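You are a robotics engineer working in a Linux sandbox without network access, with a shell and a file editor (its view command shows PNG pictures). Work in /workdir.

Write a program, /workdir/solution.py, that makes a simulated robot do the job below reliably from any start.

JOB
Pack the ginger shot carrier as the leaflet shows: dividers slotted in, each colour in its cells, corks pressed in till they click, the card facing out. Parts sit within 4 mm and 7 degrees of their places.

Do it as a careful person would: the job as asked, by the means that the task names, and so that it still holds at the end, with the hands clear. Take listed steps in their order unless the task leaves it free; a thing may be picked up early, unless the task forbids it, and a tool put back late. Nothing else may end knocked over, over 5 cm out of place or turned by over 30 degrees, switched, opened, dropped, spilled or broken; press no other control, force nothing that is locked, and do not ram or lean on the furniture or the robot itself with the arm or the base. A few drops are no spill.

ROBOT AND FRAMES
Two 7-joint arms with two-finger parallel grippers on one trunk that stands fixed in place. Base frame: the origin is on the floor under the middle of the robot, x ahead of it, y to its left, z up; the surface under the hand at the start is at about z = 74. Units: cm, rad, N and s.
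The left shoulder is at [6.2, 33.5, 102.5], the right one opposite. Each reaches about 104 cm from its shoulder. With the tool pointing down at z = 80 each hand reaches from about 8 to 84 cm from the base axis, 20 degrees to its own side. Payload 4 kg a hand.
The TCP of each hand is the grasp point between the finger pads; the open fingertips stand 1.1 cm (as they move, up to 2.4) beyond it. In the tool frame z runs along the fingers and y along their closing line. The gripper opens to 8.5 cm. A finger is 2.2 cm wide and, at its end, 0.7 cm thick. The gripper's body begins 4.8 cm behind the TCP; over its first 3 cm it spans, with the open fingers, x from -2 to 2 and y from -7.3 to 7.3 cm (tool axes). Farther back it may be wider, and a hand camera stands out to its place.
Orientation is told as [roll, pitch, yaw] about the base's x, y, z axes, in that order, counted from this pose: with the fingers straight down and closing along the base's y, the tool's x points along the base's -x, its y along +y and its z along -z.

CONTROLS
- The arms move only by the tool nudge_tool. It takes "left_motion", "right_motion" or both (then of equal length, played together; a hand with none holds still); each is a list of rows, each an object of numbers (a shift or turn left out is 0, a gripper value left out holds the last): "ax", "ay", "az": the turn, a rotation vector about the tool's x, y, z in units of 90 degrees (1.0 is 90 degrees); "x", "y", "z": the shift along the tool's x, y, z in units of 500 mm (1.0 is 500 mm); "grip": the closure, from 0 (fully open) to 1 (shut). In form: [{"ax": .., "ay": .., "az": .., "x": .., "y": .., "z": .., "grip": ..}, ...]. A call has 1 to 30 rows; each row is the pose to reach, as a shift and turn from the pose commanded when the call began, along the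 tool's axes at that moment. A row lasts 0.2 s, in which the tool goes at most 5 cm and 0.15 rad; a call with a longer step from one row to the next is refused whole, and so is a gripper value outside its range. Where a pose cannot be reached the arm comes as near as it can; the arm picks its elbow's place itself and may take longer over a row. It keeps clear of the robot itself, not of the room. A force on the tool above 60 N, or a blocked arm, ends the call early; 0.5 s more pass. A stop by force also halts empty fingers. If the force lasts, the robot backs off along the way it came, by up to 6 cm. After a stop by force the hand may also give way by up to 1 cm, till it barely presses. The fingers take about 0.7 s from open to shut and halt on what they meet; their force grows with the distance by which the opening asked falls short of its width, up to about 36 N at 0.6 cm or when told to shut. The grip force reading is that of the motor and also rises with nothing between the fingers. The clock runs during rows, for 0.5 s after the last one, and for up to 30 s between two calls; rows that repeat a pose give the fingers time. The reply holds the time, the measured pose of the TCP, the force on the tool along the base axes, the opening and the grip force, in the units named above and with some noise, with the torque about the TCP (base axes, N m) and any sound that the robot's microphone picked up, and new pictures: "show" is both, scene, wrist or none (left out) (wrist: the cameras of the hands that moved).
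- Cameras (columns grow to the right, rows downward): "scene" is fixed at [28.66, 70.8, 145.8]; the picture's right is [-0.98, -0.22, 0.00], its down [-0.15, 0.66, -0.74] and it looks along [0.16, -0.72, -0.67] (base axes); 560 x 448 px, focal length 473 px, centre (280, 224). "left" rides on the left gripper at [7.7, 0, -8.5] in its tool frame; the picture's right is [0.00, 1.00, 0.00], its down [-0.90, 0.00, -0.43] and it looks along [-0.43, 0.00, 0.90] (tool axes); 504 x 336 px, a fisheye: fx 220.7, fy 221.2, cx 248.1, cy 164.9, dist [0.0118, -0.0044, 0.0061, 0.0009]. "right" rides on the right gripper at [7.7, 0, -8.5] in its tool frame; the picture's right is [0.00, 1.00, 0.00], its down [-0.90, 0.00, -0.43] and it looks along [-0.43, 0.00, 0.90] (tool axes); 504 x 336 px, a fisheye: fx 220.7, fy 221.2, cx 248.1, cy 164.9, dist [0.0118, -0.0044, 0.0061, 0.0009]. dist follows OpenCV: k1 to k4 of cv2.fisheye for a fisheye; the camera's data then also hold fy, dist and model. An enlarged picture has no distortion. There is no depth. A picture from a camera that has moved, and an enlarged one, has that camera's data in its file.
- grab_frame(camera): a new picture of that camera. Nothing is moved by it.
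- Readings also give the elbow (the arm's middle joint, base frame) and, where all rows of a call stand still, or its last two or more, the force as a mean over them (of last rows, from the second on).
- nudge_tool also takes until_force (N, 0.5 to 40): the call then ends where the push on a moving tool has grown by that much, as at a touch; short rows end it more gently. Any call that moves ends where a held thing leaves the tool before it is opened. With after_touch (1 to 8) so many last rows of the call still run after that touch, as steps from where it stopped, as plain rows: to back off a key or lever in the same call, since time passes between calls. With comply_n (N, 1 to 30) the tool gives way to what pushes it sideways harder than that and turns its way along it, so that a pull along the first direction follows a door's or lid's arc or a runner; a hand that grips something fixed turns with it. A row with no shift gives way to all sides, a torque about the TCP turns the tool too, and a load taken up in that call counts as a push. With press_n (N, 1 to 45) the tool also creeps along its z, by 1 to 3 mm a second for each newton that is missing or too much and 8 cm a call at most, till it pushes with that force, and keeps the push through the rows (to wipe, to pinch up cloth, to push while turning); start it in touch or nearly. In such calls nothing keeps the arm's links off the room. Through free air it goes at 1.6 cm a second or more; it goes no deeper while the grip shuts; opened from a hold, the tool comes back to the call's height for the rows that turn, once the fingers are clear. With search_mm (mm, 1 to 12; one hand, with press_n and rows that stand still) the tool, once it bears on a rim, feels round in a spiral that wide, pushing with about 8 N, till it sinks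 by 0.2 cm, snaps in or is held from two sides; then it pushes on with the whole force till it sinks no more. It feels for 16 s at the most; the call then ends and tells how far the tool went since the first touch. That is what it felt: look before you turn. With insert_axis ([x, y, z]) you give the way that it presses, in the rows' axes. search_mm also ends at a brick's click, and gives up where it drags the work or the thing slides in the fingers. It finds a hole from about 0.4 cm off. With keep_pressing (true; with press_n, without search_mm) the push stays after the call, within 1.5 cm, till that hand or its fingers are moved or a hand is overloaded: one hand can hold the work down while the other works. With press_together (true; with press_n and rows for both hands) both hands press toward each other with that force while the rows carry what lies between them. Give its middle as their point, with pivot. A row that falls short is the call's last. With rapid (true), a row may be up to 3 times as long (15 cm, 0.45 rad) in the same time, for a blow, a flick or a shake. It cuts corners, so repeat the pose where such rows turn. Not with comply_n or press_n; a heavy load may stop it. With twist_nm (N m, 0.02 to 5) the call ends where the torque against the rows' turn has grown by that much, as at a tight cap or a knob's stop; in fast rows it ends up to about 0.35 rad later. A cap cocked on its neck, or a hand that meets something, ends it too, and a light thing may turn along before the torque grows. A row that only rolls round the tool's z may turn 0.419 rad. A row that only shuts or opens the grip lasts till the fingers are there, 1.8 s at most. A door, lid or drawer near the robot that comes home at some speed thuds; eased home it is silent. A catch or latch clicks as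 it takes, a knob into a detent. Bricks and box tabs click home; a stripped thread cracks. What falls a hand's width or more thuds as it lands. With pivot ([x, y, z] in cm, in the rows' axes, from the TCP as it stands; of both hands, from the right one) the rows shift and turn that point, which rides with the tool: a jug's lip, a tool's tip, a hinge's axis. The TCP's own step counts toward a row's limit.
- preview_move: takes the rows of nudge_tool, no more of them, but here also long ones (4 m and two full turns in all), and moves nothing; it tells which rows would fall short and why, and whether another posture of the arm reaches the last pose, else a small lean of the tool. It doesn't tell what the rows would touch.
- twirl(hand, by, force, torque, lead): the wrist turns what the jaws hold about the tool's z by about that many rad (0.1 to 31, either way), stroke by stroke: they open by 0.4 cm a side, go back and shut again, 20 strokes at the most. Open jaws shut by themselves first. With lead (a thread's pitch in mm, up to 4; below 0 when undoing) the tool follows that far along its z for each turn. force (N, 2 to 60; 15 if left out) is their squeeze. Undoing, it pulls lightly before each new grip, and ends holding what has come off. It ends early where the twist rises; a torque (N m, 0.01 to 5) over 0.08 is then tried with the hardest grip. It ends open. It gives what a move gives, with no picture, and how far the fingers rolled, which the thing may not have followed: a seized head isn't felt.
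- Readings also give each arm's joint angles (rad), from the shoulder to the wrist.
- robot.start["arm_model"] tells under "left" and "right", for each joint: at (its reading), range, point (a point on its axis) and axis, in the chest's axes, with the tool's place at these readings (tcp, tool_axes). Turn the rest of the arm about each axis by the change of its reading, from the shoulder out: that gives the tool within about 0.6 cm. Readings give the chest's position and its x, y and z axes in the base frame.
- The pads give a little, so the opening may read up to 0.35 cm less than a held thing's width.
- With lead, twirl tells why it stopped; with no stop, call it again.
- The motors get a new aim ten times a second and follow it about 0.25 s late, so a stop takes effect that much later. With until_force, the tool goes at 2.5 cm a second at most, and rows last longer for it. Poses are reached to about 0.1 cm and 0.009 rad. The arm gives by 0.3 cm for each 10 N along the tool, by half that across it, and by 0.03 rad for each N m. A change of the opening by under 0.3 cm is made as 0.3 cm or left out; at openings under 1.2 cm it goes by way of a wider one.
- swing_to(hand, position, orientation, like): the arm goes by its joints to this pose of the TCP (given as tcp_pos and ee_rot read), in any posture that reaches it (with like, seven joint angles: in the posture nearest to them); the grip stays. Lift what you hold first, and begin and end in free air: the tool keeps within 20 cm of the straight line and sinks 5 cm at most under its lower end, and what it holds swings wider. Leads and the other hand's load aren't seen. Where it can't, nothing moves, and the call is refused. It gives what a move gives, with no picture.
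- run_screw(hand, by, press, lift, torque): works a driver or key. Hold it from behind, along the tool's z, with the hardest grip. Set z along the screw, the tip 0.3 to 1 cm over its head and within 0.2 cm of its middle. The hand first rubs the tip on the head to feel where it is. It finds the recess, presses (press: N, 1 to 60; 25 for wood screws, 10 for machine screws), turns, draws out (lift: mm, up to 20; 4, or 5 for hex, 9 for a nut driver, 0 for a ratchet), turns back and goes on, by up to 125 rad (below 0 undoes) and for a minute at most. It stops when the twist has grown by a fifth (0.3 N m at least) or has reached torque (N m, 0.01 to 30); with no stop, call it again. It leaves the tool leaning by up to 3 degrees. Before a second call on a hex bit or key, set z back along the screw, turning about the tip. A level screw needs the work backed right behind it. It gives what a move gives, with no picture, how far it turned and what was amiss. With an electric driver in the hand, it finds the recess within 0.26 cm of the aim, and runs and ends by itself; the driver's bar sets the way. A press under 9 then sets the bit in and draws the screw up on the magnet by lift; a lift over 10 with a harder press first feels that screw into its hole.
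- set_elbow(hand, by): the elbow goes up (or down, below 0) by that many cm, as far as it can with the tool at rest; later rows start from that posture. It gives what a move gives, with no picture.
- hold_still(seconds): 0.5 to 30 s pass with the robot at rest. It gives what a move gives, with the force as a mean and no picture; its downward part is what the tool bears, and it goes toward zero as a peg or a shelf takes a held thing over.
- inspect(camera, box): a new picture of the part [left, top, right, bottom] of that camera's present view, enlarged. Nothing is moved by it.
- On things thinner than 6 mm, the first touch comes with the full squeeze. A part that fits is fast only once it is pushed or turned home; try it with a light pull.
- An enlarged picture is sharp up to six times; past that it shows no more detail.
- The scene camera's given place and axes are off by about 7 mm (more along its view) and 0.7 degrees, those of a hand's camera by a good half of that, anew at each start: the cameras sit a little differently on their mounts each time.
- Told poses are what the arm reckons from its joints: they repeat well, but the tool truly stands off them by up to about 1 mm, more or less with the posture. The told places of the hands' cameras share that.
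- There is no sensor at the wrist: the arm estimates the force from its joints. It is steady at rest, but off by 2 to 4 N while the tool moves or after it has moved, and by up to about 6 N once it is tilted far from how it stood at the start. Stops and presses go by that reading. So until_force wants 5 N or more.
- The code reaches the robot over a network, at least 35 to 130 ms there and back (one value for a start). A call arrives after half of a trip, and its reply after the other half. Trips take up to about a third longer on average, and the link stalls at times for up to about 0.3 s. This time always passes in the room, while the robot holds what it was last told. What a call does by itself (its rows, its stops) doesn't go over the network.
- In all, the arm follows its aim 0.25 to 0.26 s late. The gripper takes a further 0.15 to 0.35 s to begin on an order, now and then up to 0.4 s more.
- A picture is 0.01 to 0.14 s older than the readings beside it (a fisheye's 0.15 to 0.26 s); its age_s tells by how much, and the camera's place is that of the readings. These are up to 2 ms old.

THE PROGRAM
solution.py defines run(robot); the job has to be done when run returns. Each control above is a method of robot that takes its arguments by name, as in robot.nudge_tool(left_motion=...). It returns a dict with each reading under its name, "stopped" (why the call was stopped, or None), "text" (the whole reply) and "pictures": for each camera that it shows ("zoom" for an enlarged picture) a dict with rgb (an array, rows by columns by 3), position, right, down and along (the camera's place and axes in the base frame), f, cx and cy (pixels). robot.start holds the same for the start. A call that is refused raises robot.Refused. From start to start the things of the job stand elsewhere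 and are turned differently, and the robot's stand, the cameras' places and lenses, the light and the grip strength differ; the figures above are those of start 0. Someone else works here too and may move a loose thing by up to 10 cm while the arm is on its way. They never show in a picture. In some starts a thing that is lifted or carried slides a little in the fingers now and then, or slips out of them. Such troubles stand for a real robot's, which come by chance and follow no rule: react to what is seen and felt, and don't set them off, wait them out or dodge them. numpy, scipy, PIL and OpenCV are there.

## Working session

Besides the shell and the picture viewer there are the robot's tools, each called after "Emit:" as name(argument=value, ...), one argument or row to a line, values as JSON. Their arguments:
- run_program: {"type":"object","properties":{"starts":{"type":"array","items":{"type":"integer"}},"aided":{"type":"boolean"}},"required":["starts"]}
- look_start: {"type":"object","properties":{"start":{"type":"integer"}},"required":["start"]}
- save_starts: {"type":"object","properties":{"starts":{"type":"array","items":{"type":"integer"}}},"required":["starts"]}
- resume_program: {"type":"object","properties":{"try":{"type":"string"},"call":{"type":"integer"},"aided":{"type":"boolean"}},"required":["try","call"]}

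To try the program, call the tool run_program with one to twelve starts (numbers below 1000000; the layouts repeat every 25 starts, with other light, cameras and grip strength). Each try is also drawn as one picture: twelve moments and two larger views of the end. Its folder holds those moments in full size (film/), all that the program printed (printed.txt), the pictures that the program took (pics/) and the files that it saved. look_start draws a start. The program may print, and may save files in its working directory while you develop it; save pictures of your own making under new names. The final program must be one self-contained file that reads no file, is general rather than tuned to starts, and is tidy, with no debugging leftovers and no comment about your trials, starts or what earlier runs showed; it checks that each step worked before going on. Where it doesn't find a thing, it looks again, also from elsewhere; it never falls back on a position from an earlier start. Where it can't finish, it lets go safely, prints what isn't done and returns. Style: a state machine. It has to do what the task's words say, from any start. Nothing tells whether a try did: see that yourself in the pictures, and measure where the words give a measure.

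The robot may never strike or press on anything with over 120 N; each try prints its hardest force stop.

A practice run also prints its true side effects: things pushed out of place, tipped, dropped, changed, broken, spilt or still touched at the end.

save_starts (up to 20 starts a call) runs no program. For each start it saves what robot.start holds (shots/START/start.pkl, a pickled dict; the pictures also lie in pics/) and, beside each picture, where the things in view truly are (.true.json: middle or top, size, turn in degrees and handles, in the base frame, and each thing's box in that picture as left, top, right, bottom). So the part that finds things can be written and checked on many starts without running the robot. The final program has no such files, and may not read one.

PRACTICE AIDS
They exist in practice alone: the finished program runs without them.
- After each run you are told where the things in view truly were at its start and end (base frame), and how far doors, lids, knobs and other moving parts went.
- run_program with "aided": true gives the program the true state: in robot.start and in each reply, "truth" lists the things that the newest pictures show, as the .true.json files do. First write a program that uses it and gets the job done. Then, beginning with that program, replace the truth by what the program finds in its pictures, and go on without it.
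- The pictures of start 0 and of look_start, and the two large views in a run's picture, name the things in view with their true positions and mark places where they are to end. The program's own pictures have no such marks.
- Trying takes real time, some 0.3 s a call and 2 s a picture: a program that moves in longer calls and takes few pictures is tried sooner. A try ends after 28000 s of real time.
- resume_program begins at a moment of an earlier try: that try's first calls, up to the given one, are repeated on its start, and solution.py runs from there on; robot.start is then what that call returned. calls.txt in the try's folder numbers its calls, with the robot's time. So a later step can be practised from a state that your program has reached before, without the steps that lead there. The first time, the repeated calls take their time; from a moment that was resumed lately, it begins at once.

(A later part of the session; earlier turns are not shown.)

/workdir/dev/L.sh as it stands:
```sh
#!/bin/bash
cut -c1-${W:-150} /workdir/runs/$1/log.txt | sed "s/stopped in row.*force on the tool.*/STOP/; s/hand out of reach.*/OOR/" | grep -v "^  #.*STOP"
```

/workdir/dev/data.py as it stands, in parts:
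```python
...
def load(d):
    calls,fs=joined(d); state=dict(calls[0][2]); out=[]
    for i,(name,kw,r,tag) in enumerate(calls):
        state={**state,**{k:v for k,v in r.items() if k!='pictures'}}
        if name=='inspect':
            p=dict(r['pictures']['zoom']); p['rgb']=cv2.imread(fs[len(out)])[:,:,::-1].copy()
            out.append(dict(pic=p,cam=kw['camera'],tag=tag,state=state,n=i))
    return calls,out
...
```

```bash
cd /workdir; dev/P res.py 037_start20 037_start21 | cut -c1-420; W=190 dev/L.sh 037_start223 | grep -v "fit#" | awk 'NR>45' | head -120
```

```text
037_start200 t955 study6 set6 search1 The cork slipped out of the fingers.|The carrier is packed. :: 
037_start202 t772 study2 set1 search0 The carrier is packed. :: 
037_start206 t956 study5 set6 search1 The carrier is packed. :: cpu38.8:study grasp>SEARCH[6]#259
037_start207 t905 study4 set6 search0 The carrier is packed. :: cpu27.3:study
037_start210 t469 study7 set0 search1 Not done: turmeric bottle, beetroot bottle, beetroot bottle, cork, cork, cork, cork, cork, cork, card :: cpu29.3:study grasp>SEARCH[6]#251 choose>SURVEY[6]#268
037_start214 t800 study4 set1 search1 The handle divider slipped out of the fingers.|The carrier is packed. :: 
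037_start215 t1040 study11 set5 search3 The carrier is packed. :: grasp>SEARCH[9]#298 grasp>SEARCH[12]#389 grasp>SEARCH[12]#411
   grip#210 0.00 -> 2.35 f33.7
== grasp->CARRY #210 t308 cpu0.1 
== carry->INSERT #213 t319 cpu0.2 
   move#217 e[-0.07  0.03  0.03 -0.2   0.1   0.1 ] F[-2.1 -0.4 -0.7] M[ 0.11 -0.21  0.01] o2.35 None
   move#218 e[ 0.04  0.01  0.86  0.   -0.1  -0.2 ] F[-1.  -0.6  0.3] M[-0.09 -0.2   0.02] o2.35 STOP
   grip#219 3.40 -> 3.43 f0.0
== insert->CHECK #220 t329 cpu0.2 
== check->CHOOSE #221 t329 cpu0.0 
== choose->GRASP #221 t329 cpu0.2 [5] left turm[30.12 11.92 79.6 ] T0.0 m0.54 grasp[30.12 11.92 85.01  0.    0.    1.57] o4.1 packs=True goal[50.48  6.   75.49] T0.00 yaw3.14
   grip#228 0.00 -> 2.4 f32.8
== grasp->CARRY #228 t342 cpu0.1 
  #229 t343.9 ['stopped in row 6 (left hand): the held thing left the tool; the commanded pose is now the measured one']
   move#229 to[38.47  9.5  87.9   0.    0.    1.57] at[33.92 10.91 87.92  0.    0.    1.57] q[ 0.32  0.39 -0.45  2.04  0.24  0.76  0.66] stopped in row 6 (left hand): the held thing left the
  #230 t344.9 ['heard: thud']
== search->STUDY #236 t350 cpu0.2 
== study->SURVEY #236 t350 cpu2.5 ca(62,6|0.63) tu(38,-34|0.64) be(37,3|0.52) be(51,-33|0.64) co(38,-8|0.87) co(54,-22|0.96) co(48,-15|0.96) co(34,-24|0.85) co(66,-27|0.73) co(72,-33|0.82 T6
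== survey->STUDY #267 t377 cpu1.0 
== study->STUDY #272 t395 cpu13.7 [ 61.91 -10.8   76.77]
  #273 t416.0 ['right OOR
   move#273 to[ 65.5  -15.15 108.    -0.3    0.1   -1.57] at[ 65.37 -15.09  94.74  -0.29   0.1   -1.57] q[ 0.2   1.22 -0.16  0.13 -0.02  2.06  1.3 ] out of reach
== study->STUDY #280 t434 cpu20.1 [ 62.49 -20.29  76.8 ]
== study->STUDY #289 t465 cpu21.7 [ 62.49 -20.29  76.8 ]
== study->STUDY #297 t482 cpu3.9 [ 62.59 -30.82  76.7 ]
== study->CHOOSE #297 t482 cpu0.0 ca(62,6|0.65) tu(38,-34|0.59) be(37,3|0.57) be(51,-33|0.65) co(38,-8|0.88) co(54,-22|0.95) co(48,-15|0.94) co(34,-24|0.94) co(66,-27|0.75) co(72,-33|0.78 T6
== choose->GRASP #297 t482 cpu0.2 [5] right turm[ 38.01 -33.71  79.53] T0.0 m0.59 grasp[ 38.01 -33.71  84.93   0.     0.    -1.57] o4.1 packs=True goal[50.48  6.   75.49] T0.00 yaw-3.14
   grip#303 0.00 -> 2.35 f32.3
== grasp->CARRY #303 t494 cpu0.1 
== carry->INSERT #306 t504 cpu0.1 
   move#310 e[ 0.06  0.01  0.02  0.   -0.1   0.08] F[-0.3 -0.8 -0.8] M[ 0.2  -0.05  0.14] o2.35 None
   move#311 e[0.04 0.03 0.86 0.   0.   0.  ] F[-0.7 -0.7  1.5] M[ 0.18 -0.09  0.16] o2.35 STOP
   grip#312 3.40 -> 3.43 f0.1
== insert->CHECK #313 t513 cpu0.2 
== check->CHOOSE #314 t513 cpu0.0 
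== choose->GRASP #314 t513 cpu0.2 [6] right turm[ 62.25 -21.88  76.44] T89.2 m0.35 grasp[ 62.25 -21.31  77.51   0.     0.78  -4.71] o5.4 packs=False goal[32.9  20.01 74.94] T0.00 yaw-5.23
   grip#320 0.00 -> 3.59 f32.6
== grasp->CARRY #320 t524 cpu0.1 
  #322 t528.1 ['stopped in row 3 (right hand): the held thing left the tool; the commanded pose is now the measured one']
   move#322 to[53.67 -9.42 91.98  0.    0.78 -4.71] at[53.63 -9.23 84.87 -0.    0.78 -4.71] q[ 1.    1.16  0.64  0.94  0.05  1.59 -2.15] stopped in row 3 (right hand): the held thing left th
== search->STUDY #329 t537 cpu0.4 
== study->STUDY #335 t560 cpu29.8 [ 53.61 -18.6   76.54]
== study->STUDY #341 t595 cpu26.6 [ 53.61 -18.6   76.54]
== study->SURVEY #341 t595 cpu9.8 be(51,-33|0.65) co(34,-24|0.94) co(66,-27|0.75) co(72,-33|0.78 T60) be(42,-22|0.63) co(45,-11|0.96) co(39,-4|0.92) tu(54,-13|0.45 T90)
== survey->STUDY #373 t643 cpu0.7 
== study->STUDY #379 t680 cpu78.1 [39.79 17.81 76.78]
== study->STUDY #385 t716 cpu63.3 [42.71 18.67 76.58]
== study->STUDY #391 t754 cpu74.6 [35.83 19.8  77.  ]
== study->STUDY #397 t790 cpu52.9 [39.96 24.02 76.65]
== study->STUDY #405 t829 cpu23.2 [46.5  48.73 75.27]
== study->STUDY #414 t869 cpu35.5 [46.59 51.72 75.26]
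== study->SURVEY #414 t869 cpu30.6 co(72,-33|0.76 T60) be(42,-22|0.62) co(45,-11|0.87) co(39,-4|0.93) be(29,15|0.54) co(30,3|0.83) tu(38,17|0.41)
== survey->STUDY #437 t918 cpu0.7 
== study->SURVEY #437 t918 cpu24.8 co(72,-33|0.76 T60) be(42,-22|0.67) co(45,-11|0.91) co(39,-4|0.85) be(29,15|0.54) co(29,3|0.72) tu(38,17|0.37)
== survey->STUDY #468 t969 cpu0.7 
== study->STUDY #474 t1007 cpu84.0 [34.53 21.01 76.59]
== study->STUDY #480 t1044 cpu90.0 [36.41 19.14 76.91]
== study->STUDY #486 t1080 cpu88.2 [31.53 11.82 76.99]
== study->STUDY #492 t1117 cpu92.4 [31.53 11.82 76.99]
== study->STUDY #498 t1153 cpu96.1 [31.53 11.82 76.99]
== study->STUDY #504 t1190 cpu95.7 [31.53 11.82 76.99]
== study->STUDY #510 t1227 cpu95.6 [31.53 11.82 76.99]
== study->STUDY #516 t1263 cpu92.7 [31.53 11.82 76.99]
== study->STUDY #522 t1300 cpu93.6 [31.53 11.82 76.99]
== study->STUDY #528 t1337 cpu91.2 [31.53 11.82 76.99]
== study->STUDY #534 t1373 cpu91.7 [31.53 11.82 76.99]
== study->STUDY #540 t1410 cpu92.6 [31.53 11.82 76.99]
== study->STUDY #546 t1447 cpu92.8 [31.53 11.82 76.99]
== study->STUDY #552 t1484 cpu95.8 [31.53 11.82 76.99]
== study->STUDY #558 t1520 cpu95.5 [31.53 11.82 76.99]
== study->STUDY #564 t1557 cpu89.1 [31.53 11.82 76.99]
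== study->STUDY #570 t1594 cpu90.9 [31.53 11.82 76.99]
== study->STUDY #576 t1631 cpu91.2 [31.53 11.82 76.99]
== study->STUDY #582 t1668 cpu89.0 [31.53 11.82 76.99]
== study->STUDY #588 t1704 cpu92.0 [31.53 11.82 76.99]
== study->STUDY #594 t1741 cpu92.6 [31.53 11.82 76.99]
== study->STUDY #600 t1778 cpu89.8 [31.53 11.82 76.99]
== study->STUDY #606 t1815 cpu85.4 [31.53 11.82 76.99]
== study->STUDY #612 t1852 cpu88.4 [31.53 11.82 76.99]
== study->STUDY #618 t1888 cpu91.1 [31.53 11.82 76.99]
== study->STUDY #624 t1925 cpu88.9 [31.53 11.82 76.99]
== study->STUDY #630 t1962 cpu90.5 [31.53 11.82 76.99]
== study->STUDY #636 t1999 cpu90.2 [31.53 11.82 76.99]
== study->STUDY #642 t2035 cpu90.6 [31.53 11.82 76.99]
== study->STUDY #648 t2072 cpu91.6 [31.53 11.82 76.99]
== study->STUDY #654 t2109 cpu88.3 [31.53 11.82 76.99]
== study->STUDY #660 t2146 cpu88.0 [31.53 11.82 76.99]
== study->STUDY #666 t2182 cpu88.7 [31.53 11.82 76.99]
== study->STUDY #672 t2219 cpu91.7 [31.53 11.82 76.99]
== study->STUDY #678 t2256 cpu95.2 [31.53 11.82 76.99]
== study->STUDY #684 t2292 cpu98.9 [31.53 11.82 76.99]
== study->STUDY #690 t2329 cpu97.9 [31.53 11.82 76.99]
== study->STUDY #696 t2366 cpu95.0 [31.53 11.82 76.99]
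== study->STUDY #702 t2403 cpu91.4 [31.53 11.82 76.99]
== study->STUDY #708 t2440 cpu102.0 [31.53 11.82 76.99]
== study->STUDY #714 t2476 cpu90.6 [31.53 11.82 76.99]
== study->STUDY #720 t2513 cpu97.4 [31.53 11.82 76.99]
== study->STUDY #726 t2550 cpu99.6 [31.53 11.82 76.99]
== study->STUDY #732 t2586 cpu104.5 [31.53 11.82 76.99]
== study->STUDY #738 t2623 cpu100.0 [31.53 11.82 76.99]
== study->STUDY #744 t2660 cpu101.1 [31.53 11.82 76.99]
== study->STUDY #750 t2696 cpu100.8 [31.53 11.82 76.99]
== study->STUDY #756 t2733 cpu101.9 [31.53 11.82 76.99]
== study->STUDY #762 t2770 cpu100.6 [31.53 11.82 76.99]
== study->STUDY #768 t2807 cpu103.2 [31.53 11.82 76.99]
== study->STUDY #774 t2843 cpu102.3 [31.53 11.82 76.99]
== study->STUDY #780 t2880 cpu98.2 [31.53 11.82 76.99]
== study->STUDY #786 t2917 cpu102.9 [31.53 11.82 76.99]
== study->STUDY #792 t2953 cpu106.2 [31.53 11.82 76.99]
== study->STUDY #798 t2990 cpu105.4 [31.53 11.82 76.99]
== study->STUDY #804 t3027 cpu102.0 [31.53 11.82 76.99]
== study->STUDY #810 t3063 cpu102.4 [31.53 11.82 76.99]
== study->STUDY #816 t3100 cpu103.8 [31.53 11.82 76.99]
== study->STUDY #822 t3137 cpu103.5 [31.53 11.82 76.99]
== study->STUDY #828 t3174 cpu100.1 [31.53 11.82 76.99]
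== study->STUDY #834 t3210 cpu99.6 [31.53 11.82 76.99]
== study->STUDY #841 t3248 cpu101.1 [31.53 11.82 76.99]
== study->STUDY #847 t3285 cpu93.6 [31.53 11.82 76.99]
== study->STUDY #853 t3321 cpu97.5 [31.53 11.82 76.99]
== study->STUDY #859 t3358 cpu92.0 [31.53 11.82 76.99]
== study->STUDY #865 t3394 cpu96.1 [31.53 11.82 76.99]
== study->STUDY #871 t3431 cpu97.5 [31.53 11.82 76.99]
```

```bash
cd /workdir; W=220 dev/L.sh 037_start210 | tail -32
```

```text
   move#224 e[ 0.04 -0.01  0.92  0.   -0.2   0.  ] F[-1.1  0.6 -1.3] M[-0.01 -0.17  0.05] o2.4 STOP
   grip#225 3.40 -> 3.45 f0.2
== insert->CHECK #226 t365 cpu0.2 
   fit#227 ging[50.36  6.12 80.27] T0.2 m0.82 |err[-0.04  0.02  0.07] T0 d[-0.07 -0.02  0.08] rot[-0.13  0.24 -0.02]
== check->CHOOSE #227 t365 cpu0.0 
== choose->GRASP #227 t365 cpu0.2 [5] right turm[41.43 -4.82 79.7 ] T0.0 m0.57 grasp[41.43 -4.82 85.1   0.    0.    0.  ] o4.1 packs=True goal[55.55  1.01 75.59] T0.00 yaw-3.14
   fit#229 turm[41.39 -4.75 79.7 ] T0.0 m0.75 |err[-0.01  0.05  0.1 ] T0 d[-0.05  0.07  0.  ] rot[-0.03  0.01  0.78]
   fit#231 turm[41.36 -4.75 79.69] T0.0 m0.80 |err[-0.04  0.05  0.09] T0 d[-0.03  0.   -0.  ] rot[-0.01 -0.01  2.04]
   grip#233 0.00 -> 2.43 f36.4
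== grasp->CARRY #233 t372 cpu0.1 
== carry->INSERT #237 t383 cpu0.2 
   fit#238 turm[55.46  0.92 87.47] T0.3 m0.74 |err[ 0.06 -0.08  0.07] T0 d[-0.01 -0.09 -0.01] rot[-0.53 -0.22  0.  ]
   fit#238 crat[52.99  0.96 77.8 ] T0.0 m0.71 d[-0.02 -0.05  0.01] rot[0.   0.   0.18]
   fit#243 turm[55.54  0.95 86.83] T0.3 m0.74 |err[ 0.04 -0.05  0.03] T0 d[-0.01 -0.09 -0.01] rot[-0.51 -0.22  0.  ]
   fit#243 crat[53.02  0.95 77.81] T0.0 m0.72 d[ 0.03 -0.01  0.02] rot[0.   0.   0.06]
   move#244 e[ 0.03 -0.04 -0.02  0.   -0.1   0.  ] F[-0.6  1.1 -1.3] M[-0.25 -0.28 -0.15] o2.43 None
   move#245 e[ 0.   -0.02  0.88  0.    0.1   0.  ] F[-2.3  1.  -0.7] M[-0.22 -0.57 -0.12] o2.43 STOP
   grip#246 3.40 -> 3.36 f0.0
== insert->CHECK #247 t397 cpu0.2 
   fit#248 turm[55.51  0.85 80.27] T0.2 m0.84 |err[ 0.01 -0.05  0.07] T0 d[-0.04 -0.02  0.08] rot[-0.09 -0.27  0.19]
== check->CHOOSE #248 t397 cpu0.0 
== choose->GRASP #248 t397 cpu0.6 [6] right turm[ 78.52 -32.89  75.93] T89.9 m0.67 grasp[ 77.85 -32.93  77.29   0.     0.2   -3.08] o5.4 packs=False goal[ 34.63 -11.24  76.94] T1.57 yaw-3.08
   fit#250 turm[ 78.2  -32.85  75.93] T89.9 m0.08 |err[-4.    5.45  0.03] T90 d[-0.32  0.04 -0.  ] rot[-0.   -0.   -0.07]
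== grasp->SEARCH #251 t402 cpu0.1 
== search->STUDY #258 t412 cpu0.2 
== study->STUDY #266 t430 cpu4.1 [ 81.2  -37.65  76.14]
== study->CHOOSE #266 t430 cpu0.0 ca(68,1|0.68) be(45,-25|0.59) co(54,-29|0.89) co(61,-20|0.91) co(52,-37|0.94) co(57,-39|0.87) co(37,-24|0.92) be(63,47|0.59 T90) co(47,-46|0.88 T180) tu(81,-38|0.52 T91)
== choose->SURVEY #268 t441 cpu3.7 
== survey->STUDY #299 t466 cpu1.0 
== study->CHOOSE #299 t466 cpu0.0 ca(68,1|0.72) be(45,-25|0.61) co(54,-29|0.93) co(61,-20|0.89) co(52,-37|0.96) co(57,-39|0.93) co(37,-24|0.91) be(63,47|0.61 T90) co(47,-46|0.89 T180) tu(81,-38|0.66 T91)
== choose->FINISH #300 t469 cpu3.8 
== finish->DONE #300 t469 cpu0.0 
```

```bash
cd /workdir; cat dev/slips.py; dev/P slips.py 033 035 037 | cut -c1-220; ls runs/037_start223/pics | sed -n 1,400p | awk 'NR>95 && NR<125' | tr '\n' ' '
```

```text
"""slips.py runs : what each slip did"""
import sys,glob,pickle,re,numpy as np
np.set_printoptions(precision=1,suppress=True,linewidth=200)
for pat in sys.argv[1:]:
 for d in sorted(glob.glob('/workdir/runs/'+pat+'*')):
  try: C=pickle.load(open(d+'/calls.pkl','rb'))
  except Exception: continue
  for i,(name,kw,r,tag) in enumerate(C):
    if 'held thing left' in r.get('text','') and tag in('carry','hand_over','insert','set_down'):
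        h='left' if 'left_motion' in kw else 'right'
        j=max(k for k in range(i) if C[k][3]=='grasp' and C[k][0]=='nudge_tool'); g=C[j][2]; p0=np.array(g[h+'_tcp_pos'])
        th=lambda r:(r['truth']['things'] if isinstance(r['truth'],dict) else r['truth'])
        s=''
        if 'truth' in r:
            T0=th(C[j-2][2]); t0=min(T0,key=lambda t:np.linalg.norm((np.array(t['centre'])-p0)[:2]))
            seen=[]
            for k in range(i+1,min(i+12,len(C))):
                if C[k][0]=='inspect' and C[k][3] in('search','study'): seen+=[t for t in th(C[k][2]) if t['name']==t0['name']]
            before=[t for k in range(i) if C[k][0]=='inspect' for t in th(C[k][2]) if t['name']==t0['name'] and np.linalg.norm(np.array(t['centre'])-t0['centre'])>.5]
            seen=[t for t in seen if not any(np.linalg.norm(np.array(t['centre'])-b['centre'])<.3 for b in before)]
            s=f"{t0['name'][:8]} from{np.array(t0['centre'])} -> "+(f"{np.array(seen[-1]['centre'])-t0['centre']} T{seen[-1]['tilt']}" if seen else '?')
        print(d[14:],f"#{i} call{i-j} row{re.search(r'row ([0-9]+)',r['text'])[1]}/{len(kw[h+'_motion'])} moved{np.array(r[h+'_tcp_pos'])-p0} pitch{g[h+'_ee_rot'][1]:.1f}",'thud' if 'thud' in r['text'] else '',s)
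033_start116 #115 call1 row5/6 moved[ 0.  -0.   7.8] pitch0.0  short di from[48.  29.  78.1] -> [0.2 0.6 0. ] T5
033_start116 #377 call1 row6/7 moved[5.1 2.2 3.2] pitch-0.3  cork sto from[ 26.8 -16.1  76.3] -> [3.9 1.3 0.1] T90
033_start23 #174 call2 row6/13 moved[ -9.2 -16.9  10.2] pitch0.0 thud handle d from[62.  32.  81.2] -> [ -7.8 -12.5  -2.1] T66
037_start200 #459 call1 row7/13 moved[0.4 6.5 3. ] pitch0.0  cork sto from[ 44.  -31.   76.3] -> [0.2 2.7 0. ] T0
037_start214 #161 call1 row5/6 moved[0.  0.  7.5] pitch0.0  handle d from[67.  27.  81.2] -> [-0.5 -0.4  0. ] T5
1007_zoom.png 1009_zoom.json 1009_zoom.png 100_zoom.json 100_zoom.png 1011_zoom.json 1011_zoom.png 1013_zoom.json 1013_zoom.png 1015_zoom.json 1015_zoom.png 1017_zoom.json 1017_zoom.png 1019_zoom.json 1019_zoom.png 1021_zoom.json 1021_zoom.png 1023_zoom.json 1023_zoom.png 1025_zoom.json 1025_zoom.png 1027_zoom.json 1027_zoom.png 1029_zoom.json 1029_zoom.png 1031_zoom.json 1031_zoom.png 1034_zoom.json 1034_zoom.png 
```

```bash
cd /workdir; cat > /tmp/s.py <<'E'
import pickle,numpy as np
C=pickle.load(open('/workdir/runs/037_start223/calls.pkl','rb'))
for i in list(range(226,238))+list(range(314,324)):
    n,kw,r,tag=C[i]
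    T=r.get('truth'); T=(T['things'] if isinstance(T,dict) else T) or []
    h='left' if i<300 else 'right'
    print(i,n,tag,r.get('clock'),r.get(h+'_tcp_pos'),r.get(h+'_wrist_force'),r.get(h+'_opening'),[l for l in r['text'].splitlines() if 'heard' in l],[(t['centre'],t['tilt']) for t in T if t['name'].startswith('turm')])
E
python3 /tmp/s.py | cut -c1-220; ls runs/037_start223/pics | grep -E "^(22[5-9]|23[0-9]|31[6-9]|320)_.*png" | tr '\n' ' '; cat dev/mont.py | head -30
```

```text
227_zoom.png 229_zoom.png 234_zoom.png 239_zoom.png 317_zoom.png 319_zoom.png import pickle,numpy as np,cv2,sys
def mont(ims,cols):
    h=max(i.shape[0] for i in ims);w=max(i.shape[1] for i in ims)
    rows=(len(ims)+cols-1)//cols
    M=np.zeros((rows*h,cols*w,3),np.uint8)
    for k,i in enumerate(ims):
        M[k//cols*h:k//cols*h+i.shape[0],k%cols*w:k%cols*w+i.shape[1]]=i
    return M
if __name__=='__main__':
  for g in range(0,18,9):
    ims=[]
    for s in range(g,g+9):
        d=pickle.load(open(f'shots/{s}/start.pkl','rb'))
        im=d['pictures']['scene']['rgb'][:,:,::-1].copy()
        cv2.putText(im,str(s),(5,25),0,1,(0,0,255),2)
        ims.append(im)
    cv2.imwrite(f'view/scene{g}.png',mont(ims,3))Traceback (most recent call last):
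  File "/tmp/s.py", line 2, in <module>
    C=pickle.load(open('/workdir/runs/037_start223/calls.pkl','rb'))
                  ~~~~^^^^^^^^^^^^^^^^^^^^^^^^^^^^^^^^^^^^^^^^^^^^^
FileNotFoundError: [Errno 2] No such file or directory: '/workdir/runs/037_start223/calls.pkl'
```

```bash
cd /workdir; ls runs/037_start223 | head -30 | tr '\n' ' '; W=200 dev/L.sh 037_start223 | grep -A8 "#314 t513 cpu0.2"; ls runs/037_start223/pics | grep png | sort -n | awk 'NR>60 && NR<135' | tr '\n' ' '; sed -n 228,233p runs/037_start223/calls.txt | cut -c1-200
```

```text
calls.txt film film.png log.txt pics printed.txt snap128.pkl snap159.pkl snap185.pkl snap202.pkl snap221.pkl snap297.pkl snap314.pkl snap83.pkl solution.py == choose->GRASP #314 t513 cpu0.2 [6] right turm[ 62.25 -21.88  76.44] T89.2 m0.35 grasp[ 62.25 -21.31  77.51   0.     0.78  -4.71] o5.4 packs=False goal[32.9  20.01 74.94] T0.00 yaw-5.23
   fit#316 turm[ 62.3  -22.05  76.44] T89.2 m0.27 |err[-3.3   4.65  0.04] T13 IS cork d[ 0.04 -0.16  0.  ] rot[-0.    0.    0.05]
   fit#318 turm[ 62.45 -21.66  76.44] T89.2 m0.28 |err[-3.15  5.04  0.04] T13 IS cork d[ 0.17  0.39 -0.  ] rot[-0.   -0.    1.18]
   grip#320 0.00 -> 3.59 f32.6
== grasp->CARRY #320 t524 cpu0.1 
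  #322 t528.1 ['stopped in row 3 (right hand): the held thing left the tool; the commanded pose is now the measured one']
   move#322 to[53.67 -9.42 91.98  0.    0.78 -4.71] at[53.63 -9.23 84.87 -0.    0.78 -4.71] q[ 1.    1.16  0.64  0.94  0.05  1.59 -2.15] stopped in row 3 (right hand): the held thing left the tool; th
== search->STUDY #329 t537 cpu0.4 
== study->STUDY #335 t560 cpu29.8 [ 53.61 -18.6   76.54]
163_zoom.png 164_zoom.png 172_zoom.png 173_zoom.png 175_zoom.png 176_zoom.png 183_zoom.png 185_zoom.png 187_zoom.png 189_zoom.png 192_zoom.png 197_zoom.png 198_zoom.png 200_zoom.png 201_zoom.png 204_zoom.png 205_zoom.png 211_zoom.png 213_zoom.png 216_zoom.png 218_zoom.png 220_zoom.png 227_zoom.png 229_zoom.png 234_zoom.png 239_zoom.png 241_zoom.png 248_zoom.png 250_zoom.png 255_zoom.png 259_zoom.png 261_zoom.png 267_zoom.png 269_zoom.png 271_zoom.png 274_zoom.png 275_zoom.png 277_zoom.png 278_zoom.png 280_zoom.png 281_zoom.png 283_zoom.png 284_zoom.png 286_zoom.png 287_zoom.png 290_zoom.png 291_zoom.png 293_zoom.png 294_zoom.png 296_zoom.png 297_zoom.png 300_zoom.png 301_zoom.png 303_zoom.png 304_zoom.png 306_zoom.png 310_zoom.png 315_zoom.png 317_zoom.png 319_zoom.png 323_zoom.png 326_zoom.png 329_zoom.png 331_zoom.png 334_zoom.png 338_zoom.png 340_zoom.png 342_zoom.png 348_zoom.png 350_zoom.png 356_zoom.png 358_zoom.png 360_zoom.png 367_zoom.png 228 342.2 s nudge_tool
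229 343.9 s nudge_tool
230 344.9 s nudge_tool
231 346.4 s nudge_tool
232 346.5 s inspect
233 348.5 s nudge_tool
```

```bash
cd /workdir; cat dev/mover.py; cat dev/whysnap.py; grep -ho "\(tu\|be\|gi\)([-0-9,]*|0\.[0-9]* T[89][0-9])" runs/03[0-7]_*/log.txt | sed 's/.*|\(0\.[0-9]*\).*/\1/' | sort | uniq -c | tr '\n' ' '; for r in 206 215; do W=200 dev/L.sh 037_start$r | grep -B3 -A3 "grasp->SEARCH"; done
```

```text
"""things whose true place changed while no hand was near"""
import sys,glob,pickle,re,numpy as np
np.set_printoptions(precision=1,suppress=True,linewidth=200)
for pat in sys.argv[1:]:
 for d in sorted(glob.glob('/workdir/runs/'+pat+'*')):
  C=pickle.load(open(d+'/calls.pkl','rb')); L=open(d+'/log.txt').read().splitlines()
  th=lambda r:(r['truth']['things'] if isinstance(r['truth'],dict) else r['truth'])
  known=[]; grips=[]
  for i,(name,kw,r,tag) in enumerate(C):
    for h in('left','right'):
        if r.get(h+'_finger_force',0)>15: grips.append(np.array(r[h+'_tcp_pos']))
    if name not in('inspect','start') or 'truth' not in r: continue
    for t in th(r):
        c=np.array(t['centre']); same=[k for k in known if k[0]==t['name'] and np.linalg.norm(k[1]-c)<.6]
        if same: same[0][2]=i; continue
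        known.append([t['name'],c,i])
        if i>75 and not any(np.linalg.norm((g-c)[:2])<4 for g in grips) and t['tilt']<200:
            old=[k for k in known[:-1] if k[0]==t['name'] and np.linalg.norm(k[1]-c)<12]
            ch=[l for l in L if l.startswith('== choose->GRASP') and int(re.search(r'#(\d+)',l)[1])<=i]
            print(d[14:],f'#{i}',tag,t['name'][:8],c,'was',[(k[1],k[2]) for k in old],'|',ch[-1][16:90] if ch else '')
"""whysnap.py snap : count why plans fail at a snapshot"""
import sys; sys.path.insert(0,'/workdir/dev')
import why,mock
from data import *
m=mock.m
P=unsnap(m,sys.argv[1]); print([(p.shape.name[:2],p.middle.round(1).tolist(),round(p.frame.tilt,2),round(p.frame.yaw,2)) for p in P.scene.loose],P.scene.origin.p); why.explain(P)
      1 0.35       1 0.45       8 0.47       1 0.48       1 0.50       1 0.52       1 0.54       7 0.55       5 0.56       1 0.57       2 0.58       5 0.59       4 0.60       4 0.61      12 0.62       2 0.63       1 0.65       3 0.66       3 0.67 == set_down->CHOOSE #255 t416 cpu0.1 
== choose->GRASP #255 t416 cpu0.5 [6] right turm[ 40.17 -45.74  75.92] T90.6 m0.62 grasp[ 40.2  -45.35  77.31   0.    -0.01  -4.77] o5.4 packs=False goal[ 38.33 -31.53  76.88] T1.57 yaw-4.77
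   fit#258 turm[ 39.76 -45.64  75.92] T90.6 m0.19 |err[1.46 0.06 0.02] T90 d[-0.43  0.1  -0.  ] rot[-0.  -0.   1.2]
== grasp->SEARCH #259 t422 cpu0.1 
== search->STUDY #266 t429 cpu0.1 
== study->STUDY #274 t440 cpu3.6 [ 38.32 -44.45  75.85]
== study->CHOOSE #274 t440 cpu0.0 ca(58,1|0.65) be(37,39|0.57) be(27,-1|0.72) co(50,-32|0.95) co(32,-14|0.87) co(37,-19|0.84) co(34,-24|0.93) co(46,-23|0.82 T180) co(70,-30|0.84 T60) tu(38,-44|0.66 T9
== check->CHOOSE #295 t502 cpu0.0 
== choose->GRASP #295 t502 cpu0.2 [9] right cork[31.35 -2.09 76.2 ] T0.0 m0.85 grasp[31.35 -2.09 78.54  0.    0.    0.  ] o4.4 packs=True goal[45.56  6.16 83.47] T0.00 yaw-3.14
   fit#297 cork[32.09 -1.95 76.2 ] T0.0 m0.07 |err[-1.21  8.25 -0.2 ] T90 d[0.74 0.14 0.  ] rot[-0.   -0.    0.11]
== grasp->SEARCH #298 t506 cpu0.1 
== search->STUDY #305 t512 cpu0.1 
== study->STUDY #313 t524 cpu3.5 [ 33.46 -10.95  76.39]
== study->CHOOSE #313 t524 cpu0.0 ca(57,1|0.59) co(52,-36|0.87) co(29,-11|0.83) co(62,-35|0.78) co(69,-29|0.80 T180) co(42,-45|0.86 T180) co(33,-11|0.72 T90)
--
== choose->GRASP #384 t650 cpu0.2 [12] right cork[ 33.27 -10.19  76.47] T89.7 m0.72 grasp[ 33.68 -11.96  77.71   0.    -0.78  -4.48] o4.4 packs=False goal[ 41.98 -19.    74.92] T0.00 yaw-3.96
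   fit#386 cork[ 33.32 -10.34  76.47] T89.7 m0.66 |err[ 0.02 -0.14  0.07] T90 d[ 0.05 -0.15 -0.  ] rot[0.   0.   0.43]
   fit#388 cork[ 33.52 -11.12  76.46] T89.7 m0.30 |err[ 0.22 -0.92  0.06] T90 d[ 0.18 -0.79 -0.01] rot[-0.    0.   -3.31]
== grasp->SEARCH #389 t660 cpu0.1 
== search->STUDY #396 t668 cpu0.1 
== study->STUDY #406 t692 cpu3.3 [ 33.46 -10.98  76.31]
== study->CHOOSE #406 t692 cpu0.0 ca(57,1|0.59) co(69,-29|0.80 T180) co(42,-45|0.86 T180) co(33,-11|0.78 T90)
== choose->GRASP #406 t692 cpu5.6 [12] right cork[ 33.3  -10.15  76.26] T90.0 m0.78 grasp[ 33.72 -11.94  77.56   0.    -0.79  -4.48] o4.4 packs=False goal[ 45.98 -14.99  74.92] T0.00 yaw-0.82
   fit#408 cork[ 33.27 -10.04  76.26] T90.0 m0.69 |err[-0.03  0.16 -0.14] T90 d[-0.03  0.11  0.  ] rot[0.   0.   0.25]
   fit#410 cork[33.19 -9.78 76.27] T90.0 m0.41 |err[-0.11  0.42 -0.13] T90 d[-0.05  0.27  0.01] rot[-0.    0.    3.73]
== grasp->SEARCH #411 t706 cpu0.1 
== search->STUDY #416 t712 cpu0.4 
== study->STUDY #426 t736 cpu2.9 [ 33.49 -10.91  76.28]
== study->CHOOSE #426 t736 cpu0.0 ca(57,1|0.59) co(69,-29|0.80 T180) co(42,-45|0.86 T180) co(33,-11|0.74 T90)
```

```bash
cd /workdir; grep -ho "co([-0-9,]*|0\.[0-9]* T[0-9][0-9]*)" runs/03[0-7]_*/log.txt | sed 's/.*|\(0\.[0-9]*\).*/\1/' | sort | uniq -c | tr '\n' ' '; cat dev/why.py; dev/P whysnap.py /workdir/runs/037_start210/snap266.pkl 2>&1 | cut -c1-400
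```

```text
      5 0.64       3 0.65       1 0.66       7 0.67       1 0.68       3 0.69       9 0.70       2 0.71       8 0.72       5 0.73       6 0.74       5 0.75      14 0.76      15 0.77      31 0.78       3 0.79      15 0.80      15 0.81      39 0.82      31 0.83      25 0.84       8 0.85      14 0.86       4 0.87       9 0.88       1 0.89       1 0.91 """why.py layout : run the mock up to the first failure and count why plans fail there"""
import sys; sys.path.insert(0,'/workdir/dev')
import mock,collections,numpy as np
m=mock.m
def explain(P):
    cnt=collections.Counter(); pl=P.planner; ctx=[]
    tr=m.Chain.track
    def track(s,j,g,margin=.06):
        r=tr(s,j,g,margin)
        if r is None:
            q=tr(s,j,g,-9)
            if q is None: why='far/elbow'
            else: why='lim'+''.join(f"{i}{'-' if q[i]<s.limits[i,0]+margin else '+'}" for i in range(7) if not s.limits[i,0]+margin<q[i]<s.limits[i,1]-margin)
            cnt[' '.join(ctx),why]+=1
        return r
    m.Chain.track=track
    def w(name):
        f=getattr(m.Planner,name)
        def g(s,*a,**k):
            ctx.append(name+(':'+a[0].side[0]+':'+a[1].shape.name[:2]+str(a[1].middle[:2].round()) if name in('packing','setting_down') else ''))
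            r=f(s,*a,**k); bad=r is None or r is False or (isinstance(r,list) and not r)
            cnt[' '.join(ctx),'FAIL' if bad else 'ok']+=1; ctx.pop(); return r
        setattr(m.Planner,name,g)
    for n in ('packing','setting_down','reach','deliver','route','follow','can_turn','turning_grasps'): w(n)
    next((p for p in P.plans_for(P.place) if p),None)
    for k,v in sorted(cnt.items()): print(v,*k)
if __name__=='__main__':
    P=mock.dry(int(sys.argv[1])); print([(p.shape.name[:2],p.middle.round(1).tolist(),round(p.frame.tilt,2),round(p.frame.yaw,2)) for p in P.scene.loose if p.shape is P.place.shape],P.scene.origin.p); explain(P)
[('ca', [67.5, 1.0, 77.6], np.float64(0.0), np.float64(-0.0)), ('be', [45.0, -24.8, 78.5], np.float64(0.0), np.float64(-0.0)), ('co', [54.4, -29.4, 77.1], np.float64(0.0), np.float64(-0.0)), ('co', [60.7, -19.7, 77.2], np.float64(0.0), np.float64(0.0)), ('co', [52.0, -37.4, 77.1], np.float64(0.0), np.float64(-0.0)), ('co', [57.4, -38.6, 77.1], np.float64(0.0), np.float64(0.0)), ('co', [36.9, -24.0
2 setting_down:l:tu[ 81. -38.] FAIL
8 setting_down:l:tu[ 81. -38.] reach FAIL
22 setting_down:l:tu[ 81. -38.] reach follow FAIL
22 setting_down:l:tu[ 81. -38.] reach follow far/elbow
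22 setting_down:l:tu[ 81. -38.] reach route ok
1 setting_down:l:tu[ 81. -38.] turning_grasps FAIL
1 setting_down:l:tu[ 81. -38.] turning_grasps ok
2 setting_down:r:tu[ 81. -38.] FAIL
8 setting_down:r:tu[ 81. -38.] reach FAIL
26 setting_down:r:tu[ 81. -38.] reach follow FAIL
18 setting_down:r:tu[ 81. -38.] reach follow far/elbow
8 setting_down:r:tu[ 81. -38.] reach follow lim6-
26 setting_down:r:tu[ 81. -38.] reach route ok
1 setting_down:r:tu[ 81. -38.] turning_grasps FAIL
1 setting_down:r:tu[ 81. -38.] turning_grasps ok
```

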